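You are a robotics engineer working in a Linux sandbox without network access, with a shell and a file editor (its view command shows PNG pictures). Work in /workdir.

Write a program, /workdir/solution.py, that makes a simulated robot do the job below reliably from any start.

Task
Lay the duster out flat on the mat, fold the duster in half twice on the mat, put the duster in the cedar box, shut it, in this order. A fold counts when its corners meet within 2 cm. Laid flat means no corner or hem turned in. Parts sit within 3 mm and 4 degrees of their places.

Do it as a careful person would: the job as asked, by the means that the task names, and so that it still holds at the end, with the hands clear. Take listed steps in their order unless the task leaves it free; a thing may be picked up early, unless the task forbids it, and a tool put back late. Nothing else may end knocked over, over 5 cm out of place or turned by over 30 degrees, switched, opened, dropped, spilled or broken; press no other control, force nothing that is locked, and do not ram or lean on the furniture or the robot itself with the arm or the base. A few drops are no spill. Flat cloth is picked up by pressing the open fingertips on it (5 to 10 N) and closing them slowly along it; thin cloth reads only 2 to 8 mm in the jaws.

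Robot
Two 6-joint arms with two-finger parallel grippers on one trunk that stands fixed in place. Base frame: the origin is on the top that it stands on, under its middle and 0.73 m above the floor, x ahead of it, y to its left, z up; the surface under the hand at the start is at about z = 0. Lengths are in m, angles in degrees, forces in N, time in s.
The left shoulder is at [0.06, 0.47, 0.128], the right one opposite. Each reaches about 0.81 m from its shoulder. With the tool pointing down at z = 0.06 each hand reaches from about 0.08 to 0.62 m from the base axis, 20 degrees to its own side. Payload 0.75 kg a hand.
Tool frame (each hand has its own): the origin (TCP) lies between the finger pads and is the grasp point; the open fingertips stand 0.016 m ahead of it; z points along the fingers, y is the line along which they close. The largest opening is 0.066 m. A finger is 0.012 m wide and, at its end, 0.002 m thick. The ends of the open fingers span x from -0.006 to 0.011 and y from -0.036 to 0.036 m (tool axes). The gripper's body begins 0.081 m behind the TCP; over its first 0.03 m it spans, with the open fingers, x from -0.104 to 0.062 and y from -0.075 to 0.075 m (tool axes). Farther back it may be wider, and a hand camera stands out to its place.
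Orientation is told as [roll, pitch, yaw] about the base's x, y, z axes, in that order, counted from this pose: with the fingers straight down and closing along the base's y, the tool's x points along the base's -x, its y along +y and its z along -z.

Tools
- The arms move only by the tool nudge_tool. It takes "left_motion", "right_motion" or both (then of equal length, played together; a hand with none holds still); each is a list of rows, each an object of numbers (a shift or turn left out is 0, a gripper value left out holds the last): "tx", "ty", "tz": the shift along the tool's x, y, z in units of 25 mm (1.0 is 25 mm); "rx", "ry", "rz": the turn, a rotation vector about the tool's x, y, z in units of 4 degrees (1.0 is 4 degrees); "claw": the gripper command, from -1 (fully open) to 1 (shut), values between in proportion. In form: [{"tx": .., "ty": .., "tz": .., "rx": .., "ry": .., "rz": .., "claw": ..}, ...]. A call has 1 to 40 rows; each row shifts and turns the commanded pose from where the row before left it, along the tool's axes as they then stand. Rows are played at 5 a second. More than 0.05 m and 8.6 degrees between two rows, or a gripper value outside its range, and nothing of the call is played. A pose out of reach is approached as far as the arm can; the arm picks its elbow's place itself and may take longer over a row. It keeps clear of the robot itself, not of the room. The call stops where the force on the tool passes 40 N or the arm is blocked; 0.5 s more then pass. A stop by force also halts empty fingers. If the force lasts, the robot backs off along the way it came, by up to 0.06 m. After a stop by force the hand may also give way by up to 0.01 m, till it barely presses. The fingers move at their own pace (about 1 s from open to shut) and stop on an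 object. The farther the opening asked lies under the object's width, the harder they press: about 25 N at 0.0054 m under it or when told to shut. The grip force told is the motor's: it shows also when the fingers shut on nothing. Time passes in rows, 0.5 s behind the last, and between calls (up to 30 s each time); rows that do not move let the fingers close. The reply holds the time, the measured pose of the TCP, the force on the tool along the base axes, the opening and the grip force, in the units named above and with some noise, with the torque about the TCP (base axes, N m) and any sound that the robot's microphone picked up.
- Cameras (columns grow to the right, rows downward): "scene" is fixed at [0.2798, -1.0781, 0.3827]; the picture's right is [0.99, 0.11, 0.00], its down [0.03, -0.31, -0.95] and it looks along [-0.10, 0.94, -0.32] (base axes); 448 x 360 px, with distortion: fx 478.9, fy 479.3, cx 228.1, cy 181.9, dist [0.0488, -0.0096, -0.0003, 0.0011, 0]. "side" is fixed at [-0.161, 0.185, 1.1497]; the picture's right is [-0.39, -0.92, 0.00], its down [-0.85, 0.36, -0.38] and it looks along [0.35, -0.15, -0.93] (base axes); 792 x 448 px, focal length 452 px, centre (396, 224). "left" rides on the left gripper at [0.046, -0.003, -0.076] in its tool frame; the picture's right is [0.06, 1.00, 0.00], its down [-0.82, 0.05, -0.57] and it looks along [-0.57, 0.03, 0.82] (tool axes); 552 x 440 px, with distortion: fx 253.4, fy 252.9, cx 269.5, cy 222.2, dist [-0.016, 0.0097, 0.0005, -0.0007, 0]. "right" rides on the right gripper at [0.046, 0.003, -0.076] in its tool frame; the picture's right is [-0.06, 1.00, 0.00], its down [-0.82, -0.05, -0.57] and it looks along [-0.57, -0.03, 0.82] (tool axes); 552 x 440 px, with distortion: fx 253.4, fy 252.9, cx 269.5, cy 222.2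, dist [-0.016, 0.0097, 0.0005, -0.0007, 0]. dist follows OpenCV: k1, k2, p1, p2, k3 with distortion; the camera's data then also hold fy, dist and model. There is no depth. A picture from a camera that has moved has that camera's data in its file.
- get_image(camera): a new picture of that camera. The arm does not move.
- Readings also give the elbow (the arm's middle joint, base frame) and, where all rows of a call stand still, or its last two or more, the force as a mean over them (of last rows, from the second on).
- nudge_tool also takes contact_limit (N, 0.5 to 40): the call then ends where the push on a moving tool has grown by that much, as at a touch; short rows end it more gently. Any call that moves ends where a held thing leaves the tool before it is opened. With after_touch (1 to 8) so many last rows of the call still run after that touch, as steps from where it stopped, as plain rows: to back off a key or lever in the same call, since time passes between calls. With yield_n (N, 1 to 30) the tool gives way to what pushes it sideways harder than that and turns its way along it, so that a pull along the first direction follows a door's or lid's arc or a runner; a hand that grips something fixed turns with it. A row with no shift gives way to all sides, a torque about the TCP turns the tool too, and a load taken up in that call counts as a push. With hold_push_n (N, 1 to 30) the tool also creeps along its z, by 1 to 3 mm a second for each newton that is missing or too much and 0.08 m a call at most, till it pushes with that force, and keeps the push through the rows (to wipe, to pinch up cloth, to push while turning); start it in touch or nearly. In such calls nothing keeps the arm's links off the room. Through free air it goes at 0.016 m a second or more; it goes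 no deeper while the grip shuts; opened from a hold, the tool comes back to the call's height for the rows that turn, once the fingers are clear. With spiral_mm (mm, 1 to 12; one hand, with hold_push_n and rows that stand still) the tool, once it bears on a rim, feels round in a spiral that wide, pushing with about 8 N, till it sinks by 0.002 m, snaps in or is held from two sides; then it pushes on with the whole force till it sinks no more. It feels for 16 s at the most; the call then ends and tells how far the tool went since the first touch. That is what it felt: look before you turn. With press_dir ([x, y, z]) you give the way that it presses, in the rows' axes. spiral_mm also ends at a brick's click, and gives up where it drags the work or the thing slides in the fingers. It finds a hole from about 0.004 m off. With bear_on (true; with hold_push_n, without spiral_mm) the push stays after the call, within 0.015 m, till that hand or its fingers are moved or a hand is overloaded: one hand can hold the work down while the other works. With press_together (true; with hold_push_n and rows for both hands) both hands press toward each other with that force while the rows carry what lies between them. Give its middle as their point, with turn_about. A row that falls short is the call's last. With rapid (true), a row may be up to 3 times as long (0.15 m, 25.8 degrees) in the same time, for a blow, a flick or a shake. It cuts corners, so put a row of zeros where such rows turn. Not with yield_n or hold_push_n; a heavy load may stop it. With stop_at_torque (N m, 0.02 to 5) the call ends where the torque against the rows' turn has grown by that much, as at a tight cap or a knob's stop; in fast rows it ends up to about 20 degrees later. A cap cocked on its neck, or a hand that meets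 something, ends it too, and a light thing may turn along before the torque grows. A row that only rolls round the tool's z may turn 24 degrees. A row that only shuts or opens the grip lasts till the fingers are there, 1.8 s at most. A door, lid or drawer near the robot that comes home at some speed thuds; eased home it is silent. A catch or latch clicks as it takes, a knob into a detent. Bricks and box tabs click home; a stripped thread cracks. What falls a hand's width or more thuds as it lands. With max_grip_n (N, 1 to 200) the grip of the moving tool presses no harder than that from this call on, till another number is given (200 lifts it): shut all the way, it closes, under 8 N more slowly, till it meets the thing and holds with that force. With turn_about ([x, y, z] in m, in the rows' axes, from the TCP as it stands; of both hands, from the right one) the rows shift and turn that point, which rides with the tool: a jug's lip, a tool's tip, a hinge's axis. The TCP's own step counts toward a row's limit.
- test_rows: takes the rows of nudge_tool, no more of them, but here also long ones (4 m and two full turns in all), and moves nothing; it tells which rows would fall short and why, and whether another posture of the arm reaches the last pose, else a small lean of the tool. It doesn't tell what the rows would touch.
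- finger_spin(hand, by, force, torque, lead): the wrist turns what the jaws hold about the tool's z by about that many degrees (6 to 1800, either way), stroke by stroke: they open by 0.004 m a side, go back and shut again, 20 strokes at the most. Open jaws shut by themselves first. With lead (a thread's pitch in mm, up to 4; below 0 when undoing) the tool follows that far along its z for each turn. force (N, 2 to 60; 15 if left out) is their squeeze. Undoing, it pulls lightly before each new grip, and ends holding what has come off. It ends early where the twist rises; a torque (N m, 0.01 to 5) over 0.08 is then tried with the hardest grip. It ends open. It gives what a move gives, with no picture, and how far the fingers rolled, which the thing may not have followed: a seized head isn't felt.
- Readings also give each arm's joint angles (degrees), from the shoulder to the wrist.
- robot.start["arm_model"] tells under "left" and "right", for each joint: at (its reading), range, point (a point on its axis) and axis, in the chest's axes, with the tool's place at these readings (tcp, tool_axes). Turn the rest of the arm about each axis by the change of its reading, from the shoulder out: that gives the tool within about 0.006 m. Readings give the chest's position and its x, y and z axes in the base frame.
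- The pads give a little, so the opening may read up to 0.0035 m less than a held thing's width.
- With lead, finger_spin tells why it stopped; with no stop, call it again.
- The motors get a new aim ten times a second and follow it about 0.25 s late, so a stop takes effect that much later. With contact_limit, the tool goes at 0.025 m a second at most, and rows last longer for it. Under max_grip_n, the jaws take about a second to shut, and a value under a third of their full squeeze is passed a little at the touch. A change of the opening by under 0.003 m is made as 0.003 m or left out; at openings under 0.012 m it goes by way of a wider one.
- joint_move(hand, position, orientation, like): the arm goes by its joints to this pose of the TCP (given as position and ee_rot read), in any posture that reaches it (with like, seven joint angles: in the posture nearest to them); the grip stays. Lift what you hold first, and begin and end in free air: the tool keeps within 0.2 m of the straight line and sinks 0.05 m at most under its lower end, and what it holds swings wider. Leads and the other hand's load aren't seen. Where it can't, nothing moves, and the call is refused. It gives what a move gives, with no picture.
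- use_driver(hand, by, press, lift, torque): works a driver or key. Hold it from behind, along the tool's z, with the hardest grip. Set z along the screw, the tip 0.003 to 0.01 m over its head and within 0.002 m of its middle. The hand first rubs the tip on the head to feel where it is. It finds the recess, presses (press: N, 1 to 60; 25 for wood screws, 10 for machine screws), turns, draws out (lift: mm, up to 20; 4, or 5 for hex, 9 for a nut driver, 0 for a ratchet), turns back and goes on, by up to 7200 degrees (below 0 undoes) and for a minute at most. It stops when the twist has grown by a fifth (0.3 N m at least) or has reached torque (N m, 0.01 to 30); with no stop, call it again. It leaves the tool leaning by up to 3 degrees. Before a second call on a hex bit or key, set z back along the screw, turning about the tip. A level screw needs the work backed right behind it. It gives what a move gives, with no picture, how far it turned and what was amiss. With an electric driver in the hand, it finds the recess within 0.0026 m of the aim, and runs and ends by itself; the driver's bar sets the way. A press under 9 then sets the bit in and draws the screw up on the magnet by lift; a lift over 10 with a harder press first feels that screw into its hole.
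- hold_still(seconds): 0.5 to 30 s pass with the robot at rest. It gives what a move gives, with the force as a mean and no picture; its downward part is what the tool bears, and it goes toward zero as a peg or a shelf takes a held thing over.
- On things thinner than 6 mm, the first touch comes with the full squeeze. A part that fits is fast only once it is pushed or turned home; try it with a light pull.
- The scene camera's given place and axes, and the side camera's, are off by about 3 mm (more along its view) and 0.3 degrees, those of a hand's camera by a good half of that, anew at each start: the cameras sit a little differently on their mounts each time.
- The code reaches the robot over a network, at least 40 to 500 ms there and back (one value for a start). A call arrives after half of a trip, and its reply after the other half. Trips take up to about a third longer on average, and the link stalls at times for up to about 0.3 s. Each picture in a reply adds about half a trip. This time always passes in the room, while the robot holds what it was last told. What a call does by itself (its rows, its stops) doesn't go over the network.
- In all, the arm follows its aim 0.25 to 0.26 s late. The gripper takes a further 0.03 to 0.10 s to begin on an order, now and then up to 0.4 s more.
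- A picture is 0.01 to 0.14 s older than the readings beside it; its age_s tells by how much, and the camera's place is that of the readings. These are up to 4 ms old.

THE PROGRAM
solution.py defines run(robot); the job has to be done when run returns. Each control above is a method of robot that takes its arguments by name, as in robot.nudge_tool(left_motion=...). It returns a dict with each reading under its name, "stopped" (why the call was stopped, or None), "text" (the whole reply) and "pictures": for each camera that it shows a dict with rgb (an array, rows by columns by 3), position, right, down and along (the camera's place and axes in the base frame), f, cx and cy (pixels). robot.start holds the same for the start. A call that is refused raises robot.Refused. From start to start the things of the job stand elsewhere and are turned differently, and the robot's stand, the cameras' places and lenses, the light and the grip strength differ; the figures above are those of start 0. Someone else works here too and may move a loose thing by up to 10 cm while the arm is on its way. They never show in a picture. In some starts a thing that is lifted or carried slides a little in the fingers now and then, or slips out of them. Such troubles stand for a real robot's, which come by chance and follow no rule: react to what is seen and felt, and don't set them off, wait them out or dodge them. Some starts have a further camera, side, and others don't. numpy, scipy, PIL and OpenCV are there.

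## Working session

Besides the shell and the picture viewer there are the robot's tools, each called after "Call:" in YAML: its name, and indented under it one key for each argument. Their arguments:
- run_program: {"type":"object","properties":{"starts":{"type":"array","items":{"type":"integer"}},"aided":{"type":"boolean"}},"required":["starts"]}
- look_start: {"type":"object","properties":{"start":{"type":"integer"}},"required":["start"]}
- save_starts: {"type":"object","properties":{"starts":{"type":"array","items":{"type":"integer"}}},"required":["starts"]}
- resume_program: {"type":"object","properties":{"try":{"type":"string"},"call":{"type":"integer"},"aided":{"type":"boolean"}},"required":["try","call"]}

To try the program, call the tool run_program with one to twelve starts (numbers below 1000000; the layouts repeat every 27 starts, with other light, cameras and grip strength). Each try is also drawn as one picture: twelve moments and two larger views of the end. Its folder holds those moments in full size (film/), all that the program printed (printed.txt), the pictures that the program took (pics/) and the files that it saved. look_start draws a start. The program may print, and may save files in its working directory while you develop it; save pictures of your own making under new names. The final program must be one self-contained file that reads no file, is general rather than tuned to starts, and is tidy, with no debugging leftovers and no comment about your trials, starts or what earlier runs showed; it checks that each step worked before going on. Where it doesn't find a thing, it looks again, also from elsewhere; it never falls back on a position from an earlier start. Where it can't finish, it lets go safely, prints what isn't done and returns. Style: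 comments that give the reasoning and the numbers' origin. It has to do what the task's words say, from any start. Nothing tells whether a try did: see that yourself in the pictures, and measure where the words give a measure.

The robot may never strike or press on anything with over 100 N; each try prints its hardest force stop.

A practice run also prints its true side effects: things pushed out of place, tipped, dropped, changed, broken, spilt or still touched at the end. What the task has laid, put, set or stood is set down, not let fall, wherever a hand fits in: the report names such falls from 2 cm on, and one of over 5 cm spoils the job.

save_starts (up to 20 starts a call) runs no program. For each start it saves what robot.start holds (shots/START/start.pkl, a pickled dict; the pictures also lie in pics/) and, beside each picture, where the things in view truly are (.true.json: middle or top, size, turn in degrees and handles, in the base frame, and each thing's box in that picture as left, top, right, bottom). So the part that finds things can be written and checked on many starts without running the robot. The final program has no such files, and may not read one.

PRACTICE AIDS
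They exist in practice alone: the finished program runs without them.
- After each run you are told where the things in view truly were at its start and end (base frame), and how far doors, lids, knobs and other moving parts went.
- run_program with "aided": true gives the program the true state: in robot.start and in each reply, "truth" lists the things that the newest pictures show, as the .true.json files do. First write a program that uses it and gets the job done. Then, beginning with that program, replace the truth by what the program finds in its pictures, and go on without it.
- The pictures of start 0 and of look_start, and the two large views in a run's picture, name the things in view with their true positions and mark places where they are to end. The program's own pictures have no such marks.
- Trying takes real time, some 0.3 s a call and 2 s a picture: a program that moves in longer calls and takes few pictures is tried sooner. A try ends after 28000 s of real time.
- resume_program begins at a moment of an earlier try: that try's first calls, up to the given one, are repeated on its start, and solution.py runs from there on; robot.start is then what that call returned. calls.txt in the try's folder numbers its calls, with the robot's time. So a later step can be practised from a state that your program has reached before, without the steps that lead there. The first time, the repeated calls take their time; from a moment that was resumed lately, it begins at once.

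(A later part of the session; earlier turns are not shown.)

```bash
cd /workdir; cat src/10_base.py src/20_arm.py
```

```text
import itertools

import cv2
import numpy as np
from scipy import ndimage
from scipy.optimize import least_squares

# ---------------------------------------------------------------- geometry

UP = np.array([0.0, 0.0, 1.0])
FINGERS_DOWN = np.diag([-1.0, 1.0, -1.0])   # the tool's axes at roll = pitch = yaw = 0
TIP_AHEAD = 0.016                           # fingertips ahead of the TCP
FULL_OPENING = 0.066


class Trouble(Exception):
    """A step cannot be carried out as planned."""


def vec(*parts):
    return np.hstack(parts).astype(float)


def norm(v):
    return float(np.linalg.norm(v))


def unit(v):
    return np.asarray(v, float) / max(norm(v), 1e-12)


def heading(degrees):
    return vec(np.cos(np.radians(degrees)), np.sin(np.radians(degrees)))


def bearing(v):
    return float(np.degrees(np.arctan2(v[1], v[0])))


def across(v):
    """The level vector a quarter turn to the left of v."""
    return vec(-v[1], v[0])


def wrap(angle, period=360.0):
    return (angle + period / 2) % period - period / 2


def rotation(rotvec):
    return cv2.Rodrigues(np.asarray(rotvec, float))[0]


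def rotvec_of(R):
    axis = 0.5 * vec(R[2, 1] - R[1, 2], R[0, 2] - R[2, 0], R[1, 0] - R[0, 1])
    cosine = (np.trace(R) - 1) / 2
    if cosine < -0.99:
        return cv2.Rodrigues(np.ascontiguousarray(R))[0].ravel()
    return unit(axis) * np.arctan2(norm(axis), cosine)


def spin(axis, degrees):
    return rotation(np.eye(3)["xyz".index(axis)] * np.radians(degrees))


def pose_of(position, R):
    T = np.eye(4)
    T[:3, :3], T[:3, 3] = R, position
    return T


def inverse(T):
    return pose_of(-T[:3, :3].T @ T[:3, 3], T[:3, :3].T)


def shifted(T, by):
    return pose_of(T[:3, 3] + by, T[:3, :3])


def between(A, B, share):
    turn = rotvec_of(A[:3, :3].T @ B[:3, :3])
    return pose_of(A[:3, 3] + share * (B[:3, 3] - A[:3, 3]), A[:3, :3] @ rotation(share * turn))


def attitude(yaw, lean=0.0):
    """Fingers down, closing across the yaw, leaning toward the yaw: both tips stay level."""
    return spin("z", yaw) @ spin("y", -lean) @ FINGERS_DOWN


def tip_pose(point, R):
    """The TCP's pose that puts the fingertips at this point."""
    return pose_of(point - TIP_AHEAD * R[:, 2], R)


def tip_of(T):
    return T[:3, 3] + TIP_AHEAD * T[:3, 2]
# ---------------------------------------------------------------- the arms

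# Spread of an arm's errors: six joint offsets (rad), then the shift of its foot, the shift of
# its camera on the mount (m) and the camera's turn (rad).  The sizes are those of the data sheet:
# some millimetres and 2 to 6 degrees at the tool, mostly from the light wrist joints.
ERROR_SPREAD = vec(np.radians([0.5, 0.5, 0.5, 2.5, 2.5, 3.5]), [0.006] * 3, [0.002] * 3,
                   np.radians([0.2] * 3))

# A hand as three boxes in its tool's axes: the fingers' rail, the bracket with the camera, the wrist.
# The robot's own check of its rows leaves the bracket out, so two hands are kept apart here.
HAND_PARTS = np.array([[(-0.05, -0.076, -0.105), (0.03, 0.076, -0.075)],
                       [(-0.124, -0.025, -0.145), (0.062, 0.025, -0.085)],
                       [(-0.05, -0.04, -0.2), (0.05, 0.04, -0.1)]])
HAND = np.vstack([list(itertools.product(*np.linspace(low, high, 5).T)) for low, high in HAND_PARTS])
HANDS_APART = 0.012


def placed(points, T):
    return points @ T[:3, :3].T + T[:3, 3]


def hands_gap(A, B):
    points = np.vstack([placed(HAND, inverse(A) @ B), placed(HAND, inverse(B) @ A)])[:, None]
    outside = np.maximum(np.maximum(HAND_PARTS[:, 0] - points, points - HAND_PARTS[:, 1]), 0)
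    return np.linalg.norm(outside, axis=2).min()


class Arm:
    """One arm: its readings, its kinematics and its calibration.

    Poses are true ones, in the frame that the mat's grid fixes, unless they are called 'read'.
    """

    def __init__(self, name, start):
        model = start["arm_model"][name]
        chest = pose_of(start["chest position"], np.array(start["chest axes"]).T)
        self.name = name
        self.joints = [i for i, axis in enumerate(model["axis"]) if any(axis)]
        self.axes = [unit(chest[:3, :3] @ model["axis"][i]) for i in self.joints]
        self.points = [(chest @ vec(model["point"][i], 1))[:3] for i in self.joints]
        self.rest_angles = np.radians(model["at"])[self.joints]
        self.limits = np.radians(model["range"])[self.joints]
        left, _, right = np.linalg.svd(np.array(model["tool_axes"]).T)
        self.rest_pose = chest @ pose_of(model["tcp"], left @ right)
        self.shoulder = self.points[1]
        self.errors = np.zeros(len(ERROR_SPREAD))
        self.update(start)
        self.forget_command()
        self.view = self.grey = None        # its camera's last picture, and the mat's colour in it

    def update(self, reply):
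        roll, pitch, yaw = reply[self.name + "_ee_rot"]
        R = spin("z", yaw) @ spin("y", pitch) @ spin("x", roll) @ FINGERS_DOWN
        self.read_pose = pose_of(reply[self.name + "_position"], R)
        self.angles = np.radians(reply[self.name + "_joint angles"])[self.joints]
        self.width = reply[self.name + "_width"]
        self.force = vec(reply.get(self.name + "_mean force", reply[self.name + "_ft_force"]))

    def forget_command(self):
        """After a stop or a regulated push the robot goes on from where the tool is."""
        self.command, self.command_angles = self.read_pose, self.angles

    def chain(self, angles):
        """The tool's pose at these joint angles, and the Jacobian there."""
        T, axes, points = np.eye(4), [], []
        for axis, point, change in zip(self.axes, self.points, angles - self.rest_angles):
            axes.append(T[:3, :3] @ axis)
            points.append(T[:3, :3] @ point + T[:3, 3])
            R = rotation(axis * change)
            T = T @ pose_of(point - R @ point, R)
        T = T @ self.rest_pose
        return T, np.hstack([np.cross(axes, T[:3, 3] - points), axes]).T

    def pose_at(self, angles, errors=None):
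        errors = self.errors if errors is None else errors
        return shifted(self.chain(angles + errors[:6])[0], errors[6:9])

    def correction(self, angles, errors=None):
        """What turns a read pose at these joint readings into the true one."""
        return self.pose_at(angles, errors) @ inverse(self.chain(angles)[0])

    def camera_pose(self, angles, told, errors=None):
        errors = self.errors if errors is None else errors
        return self.correction(angles, errors) @ told @ pose_of(errors[9:12], rotation(errors[12:]))

    @property
    def pose(self):
        return self.correction(self.angles) @ self.read_pose

    @property
    def aim(self):
        return self.correction(self.command_angles) @ self.command

    @property
    def tip(self):
        return tip_of(self.pose)

    def solve(self, pose, near=None, margin=2.0):
        """Joint readings that truly give this pose, or None if it is out of reach."""
        goal = shifted(pose, -self.errors[6:9])
        if near is None:
            near = self.posture_toward(pose)
        angles = near + self.errors[:6]
        for _ in range(40):
            T, J = self.chain(angles)
            miss = vec(goal[:3, 3] - T[:3, 3], rotvec_of(goal[:3, :3] @ T[:3, :3].T))
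            if norm(miss) < 2e-5:
                angles = angles - self.errors[:6]
                room = np.minimum(angles - self.limits[:, 0], self.limits[:, 1] - angles)
                # A nearly straight elbow can neither feel nor hold a height.
                bent = angles[2] > np.radians(15 + margin)
                return angles if bent and room.min() > np.radians(margin) else None
            step = np.linalg.solve(J.T @ J + 1e-6 * np.eye(6), J.T @ miss)
            angles = angles + step * min(1.0, 0.4 / np.abs(step).max())
        return None

    def posture_toward(self, pose):
        """An elbow-up posture that faces this pose, as a first guess for solve."""
        facing = bearing(pose[:3, 3] - self.shoulder)
        roll = wrap(bearing(pose[:3, 1]) - 90 - facing)
        sense = np.sign(self.axes[0][2])
        return np.radians([sense * facing, 15, 90, 0, 75, -sense * roll])

    def reaches(self, pose, margin=6.0):
        return self.solve(pose, margin=margin) is not None

    def toward(self, point, R):
        """The fingertips at this point, leaning outward from R as far as the reach calls for."""
        axis = -vec(across(unit((point - self.shoulder)[:2])), 0)
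        for lean in range(0, 58, 3):
            pose = tip_pose(point, rotation(axis * np.radians(lean)) @ R)
            if self.reaches(pose):
                return pose
        raise Trouble(f"the {self.name} arm does not reach {np.round(point, 3)}")

    def rows(self, track):
        """Rows for a list of (pose, opening), and the command that they leave."""
        rows, command, angles = [], self.command, self.command_angles
        for pose, opening in track:
            solved = None if pose is None else self.solve(pose, angles, margin=-10.0)
            angles = angles if solved is None else solved
            goal = command if pose is None else inverse(self.correction(angles)) @ pose
            step = inverse(command) @ goal
            amounts = vec(step[:3, 3] / 0.025, np.degrees(rotvec_of(step[:3, :3])) / 4)
            rows.append(dict(zip(("tx", "ty", "tz", "rx", "ry", "rz"), amounts.round(5).tolist())))
            if opening is not None:
                rows[-1]["claw"] = float(np.clip(1 - 2 * opening / FULL_OPENING, -1, 1))
            command = goal
        return rows, command, angles


class Rig:
    """Both arms and the cameras."""

    ROWS_PER_SECOND = 5
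    MOST_ROWS = 40

    def __init__(self, robot):
        self.robot = robot
        self.left, self.right = Arm("left", robot.start), Arm("right", robot.start)
        self.arms = (self.left, self.right)
        for arm in self.arms:
            self.look(arm)

    def other(self, arm):
        return self.left if arm is self.right else self.right

    def play(self, tracks, **options):
        """Plays {arm: [(pose or None, opening or None), ...]}; tells why it stopped, or None."""
        count = max(len(track) for track in tracks.values())
        tracks = {arm: track + [(None, None)] * (count - len(track)) for arm, track in tracks.items()}
        for first in range(0, count, self.MOST_ROWS):
            plans = {arm: arm.rows(track[first:first + self.MOST_ROWS]) for arm, track in tracks.items()}
            motions = {arm.name + "_motion": plan[0] for arm, plan in plans.items()}
            try:
                reply = self.robot.nudge_tool(**motions, **options)
            except self.robot.Refused as refusal:
                raise Trouble(f"a move was refused: {refusal}")
            for arm in self.arms:
                arm.update(reply)
            stopped = reply["stopped"] or ("out of reach" if "out of reach" in reply["text"] else None)
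            for arm, (_, command, angles) in plans.items():
                arm.command, arm.command_angles = command, angles
                if stopped or "hold_push_n" in options:
                    arm.forget_command()
            if stopped:
                return stopped
        return None

    def move(self, ways, speed=0.18, opening=None, **options):
        """Moves {arm: pose or list of poses} in step along straight lines, easing in and out."""
        ways = {arm: [arm.aim] + (way if isinstance(way, list) else [way]) for arm, way in ways.items()}
        # 38 degrees a second stays under the 8.6 degrees that a plain row may turn.
        times, turn_rate = [0.0], np.radians(76 if options.get("rapid") else 38)
        for leg in range(len(next(iter(ways.values()))) - 1):
            steps = [inverse(way[leg]) @ way[leg + 1] for way in ways.values()]
            needs = [max(norm(step[:3, 3]) / speed, norm(rotvec_of(step[:3, :3])) / turn_rate) for step in steps]
            times.append(times[-1] + max(1e-4, *needs))
        count = int(np.ceil(times[-1] * self.ROWS_PER_SECOND + 1.5))
        pace = np.minimum(1, np.minimum(np.arange(count) + 1, count - np.arange(count)) / 2)
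        moments = np.cumsum(pace) / pace.sum() * times[-1]
        places = np.interp(moments, times, np.arange(len(times)))
        legs = np.minimum(places.astype(int), len(times) - 2)
        tracks = {arm: [(between(way[leg], way[leg + 1], place - leg), opening)
                        for leg, place in zip(legs, places)] for arm, way in ways.items()}
        return self.play(tracks, **options)

    @staticmethod
    def ways(stages):
        """Each arm's poses in a list of {arm: pose}; an arm that a stage leaves out waits."""
        ways = {arm: [arm.aim] for stage in stages for arm in stage}
        for stage in stages:
            for arm, way in ways.items():
                way.append(stage.get(arm, way[-1]))
        return {arm: way[1:] for arm, way in ways.items()}

    def follow(self, stages, **options):
        return self.move(self.ways(stages), **options)

    def route(self, goals):
        """Stages to {arm: pose} along straight lines in the joints, which never wind a wrist up."""
        ends = {arm: arm.solve(pose) for arm, pose in goals.items()}
        if any(end is None for end in ends.values()):
            raise Trouble("a pose is out of reach")
        return [{arm: arm.pose_at(arm.command_angles + (end - arm.command_angles) * share)
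                 for arm, end in ends.items()} for share in (0.25, 0.5, 0.75)] + [goals]

    def travel(self, goals, opening=FULL_OPENING):
        """Takes empty hands through free air."""
        stopped = self.follow(self.route(goals), speed=0.24, opening=opening)
        if stopped:
            raise Trouble(f"a hand was stopped on its way: {stopped}")

    def allows(self, stages):
        """Whether the arms get through a list of {arm: pose} without meeting the robot itself."""
        if not all(arm.reaches(pose, margin=1.0) for stage in stages for arm, pose in stage.items()):
            return False
        pair = {arm: arm.aim for arm in self.arms}
        for stage in stages:
            before, pair = pair, {**pair, **stage}
            for share in (0.5, 1.0):
                if hands_gap(*(between(before[arm], pair[arm], share) for arm in self.arms)) < HANDS_APART:
                    return False
        motions = {arm.name + "_motion": arm.rows([(pose, None) for pose in way])[0]
                   for arm, way in self.ways(stages).items()}
        try:
            return "short" not in self.robot.test_rows(**motions)["text"]
        except self.robot.Refused:
            return False

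    def settle(self, goals, within=0.0015, tries=3):
        """Friction leaves the soft joints short of their aim: aims past it by what is missing."""
        for _ in range(tries):
            misses = {arm: (goal[:3, 3] - arm.pose[:3, 3], goal[:3, :3] @ arm.pose[:3, :3].T)
                      for arm, goal in goals.items()}
            if max(norm(shift) for shift, _ in misses.values()) > 0.025:
                raise Trouble("a hand is held back from its place")
            tracks = {arm: [(pose_of(arm.aim[:3, 3] + shift, turn @ arm.aim[:3, :3]), None), (None, None)]
                      for arm, (shift, turn) in misses.items()
                      if max(norm(shift), 0.2 * norm(rotvec_of(turn))) > within}
            if not tracks:
                return
            self.play(tracks)

    def sink_toward(self, arm, goal, heights):
        """Comes down over a pose in steps, and puts right on each what the last one missed.

        A joint that turns back loses some millimetres to friction, so the hand never stops sinking.
        """
        for height in heights:
            miss = goal[:3, 3] + UP * height - arm.pose[:3, 3]
            turn = goal[:3, :3] @ arm.pose[:3, :3].T
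            aim = pose_of(arm.aim[:3, 3] + vec(miss[:2], min(miss[2], -0.001)), turn @ arm.aim[:3, :3])
            if self.play({arm: [(between(arm.aim, aim, 0.6), None), (aim, None)] + [(None, None)] * 3}):
                return

    def jaws(self, arms, opening, rows=2, **options):
        return self.play({arm: [(None, opening)] * rows for arm in arms}, **options)

    def look(self, arm):
        picture = self.robot.get_image(camera=arm.name)["pictures"][arm.name]
        arm.view = View(picture, arm)
        return arm.view
```

```bash
cd /workdir; cat src/60_hands.py src/75_fold.py
```

```text
# ---------------------------------------------------------------- handling cloth

class Grip:
    """Where and how a hand pinches; 'slide' is the way it moves to keep one finger on its spot."""

    def __init__(self, spot, R, slide=(0.0, 0.0), floor=0.0):
        self.spot, self.R, self.slide, self.floor = vec(spot), R, vec(slide), floor

    def pose(self, height):
        return tip_pose(vec(self.spot, self.floor + height), self.R)

    def shut(self, bite):
        """The same grip once the fingers have closed."""
        return Grip(self.spot + self.slide * (bite - 0.008) / 2, self.R, self.slide, self.floor)

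    def touch_height(self):
        """A leaning finger lands on a corner 8 mm from its middle; the cloth is 1 mm thick."""
        return self.floor + 0.001 + 0.008 * np.sqrt(1 - self.R[2, 2] ** 2)


def grips_at(arm, spot, closing, slide=(0.0, 0.0), floor=0.0, leans=None):
    """The ways to pinch here along this direction, with the easiest first."""
    facing = bearing(spot - arm.shoulder[:2])
    yaws = sorted((bearing(closing) + 90, bearing(closing) - 90), key=lambda yaw: abs(wrap(yaw - facing)))
    for yaw in yaws:
        for lean in leans or (0, 10, -10, 20, -20, 30, -30, 38):
            grip = Grip(spot, attitude(yaw, lean), slide, floor)
            if all(arm.reaches(grip.pose(z)) for z in (0.0, 0.03)):
                yield grip
                break


def hold(arms, rows):
    return {arm: [(None, None)] * rows for arm in arms}


def approach(rig, poses):
    """The stages that bring hands down to {arm: pose} from 7 cm above; an idle hand makes room."""
    above = {arm: arm.toward(tip_of(poses[arm]) + 0.07 * UP, poses[arm][:3, :3]) if arm in poses
             else resting_pose(arm) for arm in rig.arms}
    return rig.route(above) + [poses]


def hover(grips):
    return {arm: grip.pose(0.03) for arm, grip in grips.items()}


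def come_to(rig, poses, opening):
    stopped = rig.follow(approach(rig, poses), speed=0.24, opening=opening)
    if stopped:
        raise Trouble(f"a hand was stopped on its way: {stopped}")
    rig.settle(poses, within=0.002, tries=1)


def touch_down(rig, grips, push):
    """Sets the hovering fingertips on their spots with this force.

    The joints' friction shows in the force, so it is counted from what it reads on the way down.
    """
    def sink(shifts, shares):
        rig.play({arm: [(shifted(arm.aim, shift * share), None) for share in shares] + [(None, None)] * 3
                  for arm, shift in shifts.items()})

    sink({arm: UP * (grip.floor + 0.014 - arm.tip[2]) for arm, grip in grips.items()}, (0.4, 0.8, 1.0))
    idle = {arm: arm.force[2] for arm in grips}
    sink({arm: vec(0.8 * (grip.spot - arm.tip[:2]), grip.touch_height() - 0.001 - arm.tip[2])
          for arm, grip in grips.items()}, (0.6, 1.0))
    for _ in range(6):
        missing = {arm: push - arm.force[2] + idle[arm] for arm in grips}
        if max(missing.values()) < 1.5:
            break
        # The arm gives about 1 mm for 3 N.
        sink({arm: -UP * min(lack / 3000, 0.002) for arm, lack in missing.items() if lack >= 1.5}, (1.0,))


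def pinch(rig, grips, bite, push):
    """Presses the open fingertips on the cloth and closes them slowly; True if all hands hold."""
    come_to(rig, hover(grips), bite)
    touch_down(rig, grips, push)
    aims = {arm: arm.aim for arm in grips}
    # The pleat giving way between the fingers can end a call early, so it may take several.
    for _ in range(5):
        now = min(bite, max(arm.width for arm in grips))
        openings = vec(np.linspace(now, 0, 2 + int(now / 0.005))[1:], 0, 0)
        closed = (bite - np.maximum(openings - 0.003, 0.003)) / 2
        if not rig.play({arm: [(shifted(aims[arm], vec(grip.slide, 0) * way), opening)
                               for way, opening in zip(closed, openings)] for arm, grip in grips.items()}):
            break
    return holding(grips)


def holding(arms):
    """Empty jaws read 0 and a pleat of one layer about 2 mm."""
    return all(0.0008 < arm.width < 0.02 for arm in arms)


def at_height(arm, height):
    return arm.toward(vec(tip_of(arm.aim)[:2], height), arm.aim[:3, :3])


def rise(rig, arms, height=0.11):
    low = [arm for arm in arms if arm.tip[2] < height - 0.01]
    if low:
        rig.move({arm: at_height(arm, height) for arm in low}, speed=0.15)


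def let_go(rig, arms, lowest=lambda place: 0.015, opening=0.04):
    """Sets down what the hands may hold, opens them and lifts them clear."""
    high = [arm for arm in arms if holding([arm]) and arm.tip[2] > lowest(arm.tip[:2]) + 0.015]
    if high:
        rig.move({arm: at_height(arm, lowest(arm.tip[:2])) for arm in high})
    shut = [arm for arm in arms if arm.width < opening - 0.005]
    if shut:
        rig.jaws(shut, opening, rows=4)
    rise(rig, arms)


def smooth_and_let_go(rig, grips, bite):
    """Opens the fingers while they press lightly, which irons the pleat out again."""
    rig.move({arm: shifted(arm.aim, UP * (Grip((0, 0), arm.pose[:3, :3]).touch_height() + 0.001 - arm.tip[2]))
              for arm in grips}, speed=0.04)
    openings = vec(0, 0, np.linspace(0.006, bite, 6), bite)
    rig.play({arm: [(shifted(arm.aim, vec(-grip.slide, abs(arm.aim[2, 1])) * opening / 2), opening)
                    for opening in openings]
              for arm, grip in grips.items()}, hold_push_n=3.5)
    rise(rig, grips)


def carried(grips, middle, height, turn=0.0, ahead=None):
    """The hands' poses with their pinches moved as one to this middle, and turned about it.

    The hands keep their lean, unless 'ahead' tells how far the fingers are to point forward.  Side
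    by side, they then need 0.18 m between their pinches, and splay by what is missing of that.
    """
    before, poses = np.mean([grip.spot for grip in grips.values()], axis=0), {}
    for arm, grip in grips.items():
        out, R = spin("z", turn)[:2, :2] @ (grip.spot - before), spin("z", turn) @ grip.R
        if ahead is not None:
            yaw, splay = bearing(out * (out @ R[:2, 1])) - 90, max(0.0, 0.09 - norm(out)) / 0.07
            R = rotation(vec(across(unit(out)), 0) * splay) @ attitude(yaw, ahead * heading(yaw)[0])
        poses[arm] = arm.toward(vec(middle + out, height), R)
    return poses


class Lay:
    """A plan: pinch, lift until the cloth hangs free, then lower it along a line so that it trails."""

    def __init__(self, grips, bite, hang, start, end, turn, ahead=None):
        self.grips, self.bite, self.start, self.end = grips, bite, start, end
        grips = {arm: grip.shut(bite) for arm, grip in grips.items()}
        self.shut = {arm: grip.pose(0.005) for arm, grip in grips.items()}
        if len(grips) == 2 and hands_gap(*self.shut.values()) < HANDS_APART:
            raise Trouble("the hands would meet")
        self.turned = {arm: Grip(grip.spot, grip.R, spin("z", turn)[:2, :2] @ grip.slide)
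                       for arm, grip in grips.items()}
        here = np.mean([grip.spot for grip in grips.values()], axis=0)
        top = hang + 0.025
        clear = min(top, 0.16)
        self.up = [carried(grips, here, 0.06), carried(grips, here, clear)]
        self.up += [carried(grips, here + (start - here) * share, clear + (top - clear) * min(1, 2 * share),
                            turn * share, None if ahead is None or share < 0.5 else 0)
                    for share in (0.2, 0.4, 0.6, 0.8, 1.0)]
        # The way is longer than the drop.  What is to spare drags the hem just after it has
        # touched, so that it points backward before the rest comes down on it.
        spare = max(0.0, norm(end - start) - top)
        heights = vec(top - 0.03, top - 0.06, np.linspace(top - 0.06, 0.035, 4)[1:], 0.012)
        ways = top - heights + spare * vec(0.2, 0.7, 0.8, 0.9, 1.0, 1.0)
        self.down = [carried(grips, start + (end - start) * share, height, turn, ahead and ahead * share ** 2)
                     for share, height in zip(ways / ways[-1], heights)]

    def stages(self, rig):
        return approach(rig, hover(self.grips)) + [self.shut] + self.up + self.down

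    def take(self, rig, push=6.0):
        return pinch(rig, self.grips, self.bite, push)

    def carry(self, rig, speed):
        """True if the cloth stayed in all hands until it lay."""
        if rig.follow(self.up, speed=min(speed, 0.16)) or not holding(self.grips):
            return False
        rig.play(hold(self.grips, 3))       # the swing dies down
        if speed < 0.24:
            return not rig.follow(self.down, speed=speed) and holding(self.grips)
        return not (rig.follow(self.down[:-1], speed=speed, rapid=True) or rig.follow(self.down[-1:], speed=0.1))


class Wipe:
    """A plan: drag shut fingertips over the cloth; strokes are {arm: (grip, shift)}."""

    def __init__(self, strokes):
        self.grips = {arm: grip for arm, (grip, _) in strokes.items()}
        self.shifts = {arm: vec(shift, 0) for arm, (_, shift) in strokes.items()}

    def stages(self, rig):
        return approach(rig, hover(self.grips)) + [
            {arm: shifted(grip.pose(0.005), share * self.shifts[arm]) for arm, grip in self.grips.items()}
            for share in (0, 1)]

    def carry(self, rig):
        come_to(rig, hover(self.grips), 0.0)
        rig.move({arm: shifted(arm.aim, UP * (grip.touch_height() - arm.tip[2]))
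                  for arm, grip in self.grips.items()}, speed=0.05)
        shares = vec(0, np.linspace(0, 1, int(max(map(norm, self.shifts.values())) / 0.006) + 2))
        rig.play({arm: [(shifted(arm.aim, shift * share), None) for share in shares]
                  for arm, shift in self.shifts.items()}, hold_push_n=3.5)
        rise(rig, self.grips)


def clears(stages, wooden):
    """Whether the hands keep over the height of the box wherever it may stand."""
    hand = np.vstack([HAND, [(0, y, TIP_AHEAD) for y in (-0.02, 0.02)]])
    points = np.vstack([placed(hand, pose) for stage in stages for pose in stage.values()])
    return not np.any(wooden(points[:, :2]) & (points[:, 2] < BOX_RIM + 0.006))


def first_feasible(rig, makers, wooden=None):
    """The first plan that the arms can carry out; each maker builds one or raises Trouble."""
    for make in makers:
        try:
            plan = make()
            stages = plan.stages(rig)
        except Trouble:
            continue
        if (wooden is None or clears(stages, wooden)) and rig.allows(stages):
            return plan
    return None
# ---------------------------------------------------------------- plans for folding and stowing

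# Pinched up along its middle line, the cloth hangs in two equal halves: that is the fold.  It is
# then laid over on its side.  The half that lands below takes the longer way round the bend.

def first_folds(rig, flat, place):
    """The hands take the middles of the side hems, turn a quarter and lay the crease to the left."""
    right, left = flat.at(0.5, 0), flat.at(0.5, 1)
    along = unit(left - right)
    spots = left - 0.022 * along, right + 0.022 * along
    for end_y, way, crease, lean in itertools.product((0.095, 0.075, 0.055, 0.035), (0.18, 0.16), (180, 0), (9, 13)):
        grips = {arm: Grip(spot, attitude(bearing(along) + 90 + 90 * side_of(arm), lean))
                 for arm, spot in zip(rig.arms, spots)}
        end = place + vec(0, end_y)
        yield lambda: Lay(grips, 0.044, 0.13, end - vec(0, way), end, wrap(crease - bearing(along)))


def second_folds(rig, strip, place):
    """The hands lean apart to pinch the strip's middle close together, and lay it over forward.

    The lower layer follows by friction alone and lags, so the bite is the widest.  The right hand
    takes the very edge of the hems: the pleat's round top then stays outside its jaws, where it
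    cannot prop them open.
    """
    hems, crease = strip.at(0.5, 0), strip.at(0.5, 1)
    along = unit(crease - hems)
    bias = 0.003 * across(along)
    for end_y, lean in itertools.product((0.03, 0.0, 0.05), (30, 36, 42)):
        grips = {rig.left: Grip(crease - 0.02 * along + bias, attitude(bearing(-along), lean)),
                 rig.right: Grip(hems + 0.014 * along + bias, attitude(bearing(along), 45))}
        end = place + vec(0.09, end_y)
        yield lambda: Lay(grips, 0.064, 0.13, end - vec(0.175, 0), end, wrap(90 - bearing(along)))


class Stow:
    """A plan: the left hand takes the packet by its closed corner and lays it into the box.

    All layers meet at that corner, so none can shift against another while they hang from it.
    The jaws come tilted like a beak, the lower finger under the packet and the upper one over it.
    """

    BITE, DEPTH = 0.04, 0.018
    # The fingertips' way down, as (distance past the box's middle along its diagonal, height).  The
    # packet hangs 0.17 m long: its low end brushes over the rim, and so trails when it lands.
    WAY_IN = ((-0.17, 0.26), (-0.17, 0.22), (-0.10, 0.20), (-0.04, 0.16), (0.01, 0.11), (0.05, 0.07), (0.08, 0.042))

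    def __init__(self, arm, packet, box, side):
        self.arm, self.side = arm, side
        self.out = unit(packet.at(1, 1) - packet.middle)
        reach = packet.outline.rim @ self.out
        corner = packet.outline.rim[reach > reach.max() - 0.015].mean(0)
        self.corner = corner + self.out * (reach.max() - corner @ self.out)
        middle, yaw = box
        self.diagonal = heading(bearing(self.out) + wrap(yaw + 45 - bearing(self.out), 90))
        held, over = self.corner - self.DEPTH * self.out, middle + self.WAY_IN[0][0] * self.diagonal
        self.up = [self.beak(held - 0.01 * self.out, 0.04), self.beak(held - 0.05 * self.out, 0.13),
                   self.beak((held - 0.05 * self.out + over) / 2, 0.23, tilt=39)]
        self.down = [self.beak(middle + way * self.diagonal, height, out=self.diagonal, tilt=33)
                     for way, height in self.WAY_IN]

    def beak(self, place, height, opening=0.0, out=None, tilt=45):
        """The pose with the lower fingertip here, pointing against 'out'."""
        out = self.out if out is None else out
        R = rotation(vec(across(out), 0) * np.radians(tilt)) @ attitude(bearing(out) + self.side)
        return tip_pose(vec(place, height) + R[:, 1] * np.sign(R[2, 1]) * opening / 2, R)

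    def before(self):
        return {self.arm: self.beak(self.corner + 0.012 * self.out, 0.012, self.BITE)}

    def stages(self, rig):
        return approach(rig, self.before()) + [{self.arm: pose} for pose in self.up + self.down]

    def take(self, rig):
        arm, outside, inside = self.arm, self.corner + 0.012 * self.out, self.corner - self.DEPTH * self.out
        come_to(rig, self.before(), self.BITE)
        # Lower than 3 mm the fingertip sticks on the mat; the packet's bend is 10 mm high and more.
        lag = self.beak(outside, 0.004, self.BITE)[2, 3] - arm.pose[2, 3]
        rig.move({arm: shifted(arm.aim, UP * lag)}, speed=0.04)
        lead = arm.aim[:3, 3] - self.beak(outside, 0.004, self.BITE)[:3, 3]
        rig.move({arm: shifted(arm.aim, vec(inside - outside, 0))}, speed=0.03)
        for _ in range(3):
            openings = vec(np.linspace(min(arm.width, self.BITE), 0, 8)[1:], 0, 0)
            if not rig.play({arm: [(shifted(self.beak(inside, 0.011 - 0.007 * opening / self.BITE, opening), lead), opening)
                                   for opening in openings]}):
                break
        return holding([arm])

    def carry(self, rig):
        """True if the packet stayed in the hand until it lay in the box."""
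        arm = self.arm
        if not self.take(rig) or rig.move({arm: self.up + self.down}, speed=0.1) or not holding([arm]):
            return False
        pose = arm.aim
        upward = pose[:3, 1] * np.sign(pose[2, 1])
        rig.play({arm: [(shifted(pose, upward * opening / 2), opening) for opening in (0.007, 0.014, 0.02, 0.02)]})
        rig.move({arm: [shifted(arm.aim, -pose[:3, 2] * way) for way in (0.03, 0.1)]}, speed=0.07)
        return True
```

```bash
cd /workdir; cat src/70_flat.py src/90_job.py
```

```text
# ---------------------------------------------------------------- plans for laying the duster out

# Where two pinches lie close together, the hands get past each other by leaning in opposite ways.
LEAN_PAIRS = ((None, None), ((25,), (-25,)), ((25,), (25,)), ((-25,), (25,)), ((35,), (35,)), ((35,), (-25,)))


def corner_spot(outline, index, inset, aside=0.0):
    """A spot this far inside a corner of the rim, and the direction that leads in."""
    corner = outline.rim[index]
    near = outline.chart.places[outline.mask]
    inward = unit(near[np.linalg.norm(near - corner, axis=1) < 0.07].mean(0) - corner)
    return corner + inset * inward + aside * across(inward), inward


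def one_handed(arm, spot, inward, place, floor=0.0):
    """Plans that hang the cloth from one pinch and draw it across the mat from left to right."""
    start, end = place + vec(0.06, 0.2), place + vec(0.05, -0.08 if side_of(arm) > 0 else -0.21)
    for turn in (wrap(90 - bearing(inward)), 0.0):
        for grip in grips_at(arm, spot, across(inward), floor=floor):
            yield lambda: Lay({arm: grip}, 0.05, 0.35, start, end, turn)


def lays_by_a_corner(rig, outline, place):
    """One hand hangs the cloth by a corner: the corner across from it then trails."""
    angles = outline.angles(0.07)
    corners = sorted(outline.corners(), key=lambda i: angles[i] + 300 * norm(outline.rim[i] - place))
    for spot, inward in [corner_spot(outline, i, 0.042) for i in corners] + [(outline.middle, vec(0, -1))]:
        for arm in sorted(rig.arms, key=lambda arm: norm(spot - arm.shoulder[:2])):
            yield from one_handed(arm, spot, inward, place)


def lays_from_anywhere(rig, outline, place, chance):
    """Where the corners give no hold, any spot well inside the rim will stir the heap."""
    spots = outline.chart.places[outline.depth > min(0.03, 0.8 * outline.depth.max())]
    for spot in chance.choice(spots, 6):
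        for arm in sorted(rig.arms, key=lambda arm: norm(spot - arm.shoulder[:2])):
            yield from one_handed(arm, spot, heading(chance.uniform(0, 180)), place)


def two_handed(rig, ends, place, hang, bite, trailing=None):
    """Plans for two pinches given as (spot, closing, slide); 'trailing' points into the cloth."""
    options = []
    for left, right in (ends, ends[::-1]):
        turn = wrap(90 - bearing(left[0] - right[0]))
        outward = trailing is None or heading(bearing(trailing) + turn)[0] < 0
        if abs(turn) < 115:
            options.append((abs(turn) + 60 * outward, left, right, turn, outward))
    for _, left, right, turn, outward in sorted(options, key=lambda option: option[0]):
        # Toward the robot the lay ends close to the mast, so the hands lean away from it.
        for short, leans in itertools.product((0.0, 0.015, 0.03), LEAN_PAIRS):
            start, end = (place + vec(x, 0) for x in ((-0.08 + short, 0.2 - short) if outward
                                                      else (0.24, 0.005 - SIDE / 2 + short)))
            ahead = None if trailing is None else 0 if outward else -18
            for grips in itertools.product(*(grips_at(arm, *spot, leans=lean)
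                                             for arm, spot, lean in zip(rig.arms, (left, right), leans))):
                yield lambda: Lay(dict(zip(rig.arms, grips)), bite, hang, start, end, turn, ahead)


def lays_by_a_hem(rig, outline, place, first, last):
    """Both hands take a hem by its ends and close along it."""
    run = outline.stretch_of_rim(first, last)
    along = unit(run[-1] - run[0])
    bite, ends = 0.044, []
    for points, way in ((run, along), (run[::-1], -along)):
        # Both fingertips have to land on the cloth, also where the corner is pointed.
        for steps, inset in itertools.product(range(14, 32), (0.012, 0.016)):
            skew = wrap(bearing(points[steps + 11] - points[steps - 11]) - bearing(way))
            closing = heading(bearing(way) + np.clip(skew, -10, 10))
            spot = points[steps] + inset * across(along)
            if outline.inside([spot + closing * bite / 2, spot - closing * bite / 2]).min() > 0.0055:
                break
        ends.append((spot, closing, way))
    return two_handed(rig, ends, place, 0.245, bite, across(along))


def lays_by_both_ends(rig, outline, place):
    """Both hands take the points farthest apart, which leaves the two other corners hanging.

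    One pinch sits beside the line between them, so that those corners do not cover each other.
    """
    gaps = np.linalg.norm(outline.rim[:, None] - outline.rim, axis=2)
    tips = sorted(np.unravel_index(gaps.argmax(), gaps.shape), key=lambda i: outline.angles(0.05)[i])
    along = unit(outline.rim[tips[1]] - outline.rim[tips[0]])
    narrow = corner_spot(outline, tips[0], 0.04)[0]
    for aside in (0.028, -0.028, 0.018, -0.018, 0.0):
        broad = corner_spot(outline, tips[1], 0.035 + abs(aside), aside)[0]
        if outline.inside([broad + across(along) * side for side in (0.022, -0.022)]).min() > 0.004:
            break
    ends = [(spot, across(along), (0, 0)) for spot in (narrow, broad)]
    return two_handed(rig, ends, place, 0.225, 0.05)


def wipes(rig, strokes):
    """Plans for two strokes given as (spot, shift); the left hand takes the one farther left."""
    strokes = sorted(strokes, key=lambda stroke: -stroke[0][1])
    for closing in (vec(0, 1), vec(1, 1), vec(1, -1), vec(1, 0)):
        for grips in itertools.product(*(grips_at(arm, spot, closing) for arm, (spot, _) in zip(rig.arms, strokes))):
            yield lambda: Wipe({arm: (grip, shift) for arm, grip, (_, shift) in zip(rig.arms, grips, strokes)})


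def slides(rig, quad, shift):
    """Both hands draw the flat cloth along by the side that leads."""
    lead = np.argmax((quad.corners + np.roll(quad.corners, -1, 0)) @ shift)
    first, last = quad.corners[lead], quad.corners[(lead + 1) % 4]
    along = unit(last - first)
    shift = shift + 0.007 * unit(shift)     # the soft joints give that much before the cloth moves
    return wipes(rig, [(spot + 0.035 * across(along), shift) for spot in (first + 0.04 * along, last - 0.04 * along)])
# ---------------------------------------------------------------- the job

MOST_LAYS = 40          # in all; a duster that behaves needs four or five
MOST_ROUNDS = 5         # of laying out, folding and stowing


class Job:
    STEPS = ("lay the duster out flat", "fold it once", "fold it again", "put it in the box", "shut the box")

    def __init__(self, robot):
        self.rig = Rig(robot)
        self.scout = Scout(self.rig)
        self.chance = np.random.default_rng(0)
        self.done = 0                       # how many of the steps hold
        self.lays = 0
        self.last_seen = self.box = self.hem_laid = None

    @property
    def place(self):
        """The flat duster's middle: as near as the mast allows, and wholly on the mat."""
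        return self.scout.on_mat(0.06, -0.015)

    def lowest(self, place):
        return LID_ON_BOX + 0.016 if self.scout.wooden(place) else 0.015

    def let_go(self):
        let_go(self.rig, self.rig.arms, self.lowest)

    def look(self, radius=0.19, height=0.003):
        outline = self.scout.duster(self.last_seen, radius, height)
        self.last_seen = outline.middle
        return outline

    def find_box(self):
        self.box = self.scout.find("box", box_in, [] if self.box is None else [self.box[0]])

    def within_box(self, places):
        """How far these places lie inside the box's walls."""
        middle, yaw = self.box
        return BOX_INNER / 2 - np.abs((places - middle) @ spin("z", yaw)[:2, :2]).max(-1)

    def shift_onto_mat(self, quad):
        """The shift that puts all corners 6 mm inside the mat's edge; zero if they are on it."""
        corners, room = self.scout.from_mat(quad.corners), MAT_SIZE / 2
        if np.abs(corners).max() < room - 0.002:
            return vec(0, 0)
        shift = np.minimum(room - 0.008 - corners.max(0), 0) + np.maximum(0.008 - room - corners.min(0), 0)
        return self.scout.calibration.mat[:2, :2] @ shift

    # ------------------------------------------------------------ laying out

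    def fetches(self, outline):
        """Plans that bring the cloth back to the mat from the box or from its board."""
        self.find_box()
        places, depth = outline.chart.places[outline.mask], outline.depth[outline.mask]
        # The open fingers need 35 mm to the walls, on either side of them.
        free = np.abs(self.within_box(places) + 0.004) > 0.04
        spot = places[np.argmax(np.minimum(depth, 0.03) + 0.03 * free)]
        floor = BOX_FLOOR if self.scout.wooden(spot) else 0.0
        for turn in (0, 90):
            yield from one_handed(self.rig.left, spot, heading(self.box[1] + turn), self.place, floor)

    def ways_to_spread(self, outline, history):
        """The next moves, best first, as (kind, plans).

        Hung by a corner, the heap shows the corner across from it.  Hung by those two, it shows a
        whole hem.  Hung by a hem, it opens; each further hem takes out what the last one left.
        """
        rig, lays = self.rig, [None] + [kind for kind in history if kind not in ("missed", "slide")]
        last, place = lays[-1], self.place + vec(0, self.chance.uniform(-0.005, 0.005))
        stuck = lays[-3:] == ["hem"] * 3 and outline.openness < 0.8
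        if (last in ("ends", "hem") or outline.openness > 0.7) and not stuck:
            hems = []
            for doubt, first, end in outline.hems():
                way = bearing(outline.rim[end] - outline.rim[first])
                if last == "ends":
                    # That lay leaves a triangle: its far side is a bend, its left side a single hem.
                    doubt += 9 * (abs(wrap(way - 90)) < 20) - 3 * (abs(wrap(way + 135)) < 30)
                elif last == "hem":
                    # The hem that was just laid keeps what its pinches have caught.
                    doubt += 1.5 * (abs(wrap(way - self.hem_laid)) < 45)
                hems.append((doubt, first, end))
            for rank, (doubt, first, end) in enumerate(sorted(hems)):
                if doubt < 4.5:
                    # With the best hem out of reach, the cloth goes where both hands reach all of it.
                    yield "hem", lays_by_a_hem(rig, outline, place + min(rank, 1) * vec(0.05, 0.065), first, end)
        if last == "corner" or (last != "ends" and outline.openness > 0.45):
            yield "ends", lays_by_both_ends(rig, outline, place)
        yield "corner", lays_by_a_corner(rig, outline, place)

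    def next_move(self, quad, history):
        outline = quad.outline
        self.scout.rest()
        if self.scout.wooden(outline.chart.places[outline.mask]).mean() < 0.5:
            moves = self.ways_to_spread(outline, history)
            if quad.is_flat() and history[-3:] != ["slide"] * 3:
                moves = itertools.chain([("slide", slides(self.rig, quad, self.shift_onto_mat(quad)))], moves)
            if history[-2:] == ["missed"] * 2:
                moves = [("corner", lays_from_anywhere(self.rig, outline, self.place, self.chance))]
            for kind, makers in moves:
                plan = first_feasible(self.rig, makers, self.scout.wooden)
                if plan:
                    return kind, plan
        plan = first_feasible(self.rig, self.fetches(outline))
        if plan is None:
            raise Trouble("no hand can take hold of the duster where it lies")
        return "fetch", plan

    def make_move(self, kind, plan):
        """Tells what became of the move: its kind, 'missed' or 'lost'."""
        if kind == "slide":
            plan.carry(self.rig)
            return kind
        if not plan.take(self.rig):
            return "missed"
        self.last_seen = self.place
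        # A hem is laid briskly, so that the far corners keep trailing.
        if not plan.carry(self.rig, 0.4 if kind == "hem" else 0.22):
            return "lost"
        if kind == "hem":
            self.hem_laid = 90 * np.sign(plan.end[0] - plan.start[0])
            smooth_and_let_go(self.rig, plan.turned, plan.bite)
        return kind

    def lay_out(self):
        history = []
        while True:
            quad = Quad(self.look())
            if quad.is_flat() and not self.shift_onto_mat(quad).any():
                quad = self.scout.inspect(quad)
                if quad.is_flat() and not self.shift_onto_mat(quad).any():
                    return quad
            if self.lays == MOST_LAYS:
                raise Trouble("the duster will not lie flat")
            self.lays += 1
            move = self.next_move(quad, history)
            try:
                history.append(self.make_move(*move))
            except Trouble:
                history.append("missed")
            self.let_go()

    # ------------------------------------------------------------ folding and stowing

    def fold(self, quad, folds, push, before, after):
        """Folds a cloth that measures 'before' into one that measures 'after'."""
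        for _ in range(3):
            self.scout.rest()
            plan = first_feasible(self.rig, folds(self.rig, quad, self.place), self.scout.wooden)
            if plan is None:
                raise Trouble("the hands cannot fold the duster where it lies")
            if plan.take(self.rig, push) and plan.carry(self.rig, 0.12):
                self.last_seen = plan.end + 0.06 * unit(plan.start - plan.end)
                self.rig.jaws(self.rig.arms, 0.03, rows=4)
                rise(self.rig, self.rig.arms)
            else:
                self.let_go()
            quad = Quad(self.look(0.17, 0.005))
            if quad.is_folded(*after) and not self.shift_onto_mat(quad).any():
                return quad
            if not quad.is_folded(*before):
                break
        raise Trouble("the fold's corners do not meet")

    def stow(self, packet):
        for _ in range(3):
            self.find_box()
            plan = first_feasible(self.rig, (lambda: Stow(self.rig.left, packet, self.box, side) for side in (-90, 90)))
            if plan is None:
                raise Trouble("the hand cannot take the folded duster where it lies")
            if plan.carry(self.rig):
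                return self.check_stowed()
            self.let_go()
            packet = Quad(self.look(0.12, 0.005))
            if not packet.is_folded(*PACKET) or self.scout.wooden(packet.middle):
                break
        raise Trouble("the folded duster was not carried to the box")

    def check_stowed(self):
        self.find_box()
        self.last_seen = self.box[0]
        outline = Outline(self.box[0], BOX_FLOOR + 0.006, self.scout.wooden)
        outline.add(self.rig.left.view)
        if outline.mask is None or self.within_box(outline.close().rim).min() < -0.004:
            raise Trouble("the duster is not wholly in the box")
        if not Quad(outline).is_folded(*PACKET):
            raise Trouble("the duster came unfolded in the box")

    def fold_into_box(self):
        """A step that fails has spoiled the ones before it, so they are done again."""
        for rounds_left in reversed(range(MOST_ROUNDS)):
            try:
                self.done = 0
                quad = self.lay_out()
                self.done = 1
                quad = self.fold(quad, first_folds, 6.0, SQUARE, STRIP)
                self.done = 2
                quad = self.fold(quad, second_folds, 9.0, STRIP, PACKET)
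                self.done = 3
                self.stow(quad)
                self.done = 4
                return
            except Trouble as trouble:
                if not rounds_left or self.lays == MOST_LAYS:
                    raise
                print(f"Starting over: {trouble}.")
                self.let_go()

    # ------------------------------------------------------------ shutting

    def lid_seen(self, view):
        """The lid's middle, its yaw, and the height of its upper face: on the board or on the box."""
        for height in (LID_ON_BOARD, LID_ON_BOX):
            found = lid_in(view, height)
            if found and abs(found[2]) < 0.02:
                return found[0], found[1], height + found[2]
        return None

    def shut(self):
        guesses = []
        for _ in range(6):
            middle, yaw, height = self.scout.find("lid", self.lid_seen, guesses)
            on_box = height > (LID_ON_BOARD + LID_ON_BOX) / 2
            # A lid whose plug has not entered stands 3 mm or more too high.
            if on_box and height < LID_ON_BOX + 0.002 and norm(middle - self.box[0]) < 0.006:
                self.done = 5
                return
            level = max(height, LID_ON_BOX) if on_box else LID_ON_BOARD
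            plan = first_feasible(self.rig, (lambda: Shut(self.rig.left, (middle, yaw), level, self.box, hand_yaw)
                                             for hand_yaw in (-45, -70, -20, 0, -90)))
            if plan is None:
                raise Trouble("the hand cannot take the lid where it lies")
            plan.carry(self.rig)
            guesses = [self.box[0], middle]
        raise Trouble("the lid does not go home")

    def withdraw(self):
        self.let_go()
        self.scout.rest()


def run(robot):
    job = Job(robot)
    try:
        job.scout.calibrate()
        job.fold_into_box()
        job.shut()
        print("Done: the duster is folded twice and lies in the shut box.")
    except Trouble as trouble:
        print(f"Gave up: {trouble}.  Not done: {'; '.join(Job.STEPS[job.done:])}.")
    try:
        job.withdraw()
    except Trouble as trouble:
        print(f"The hands could not be drawn back: {trouble}.")
```

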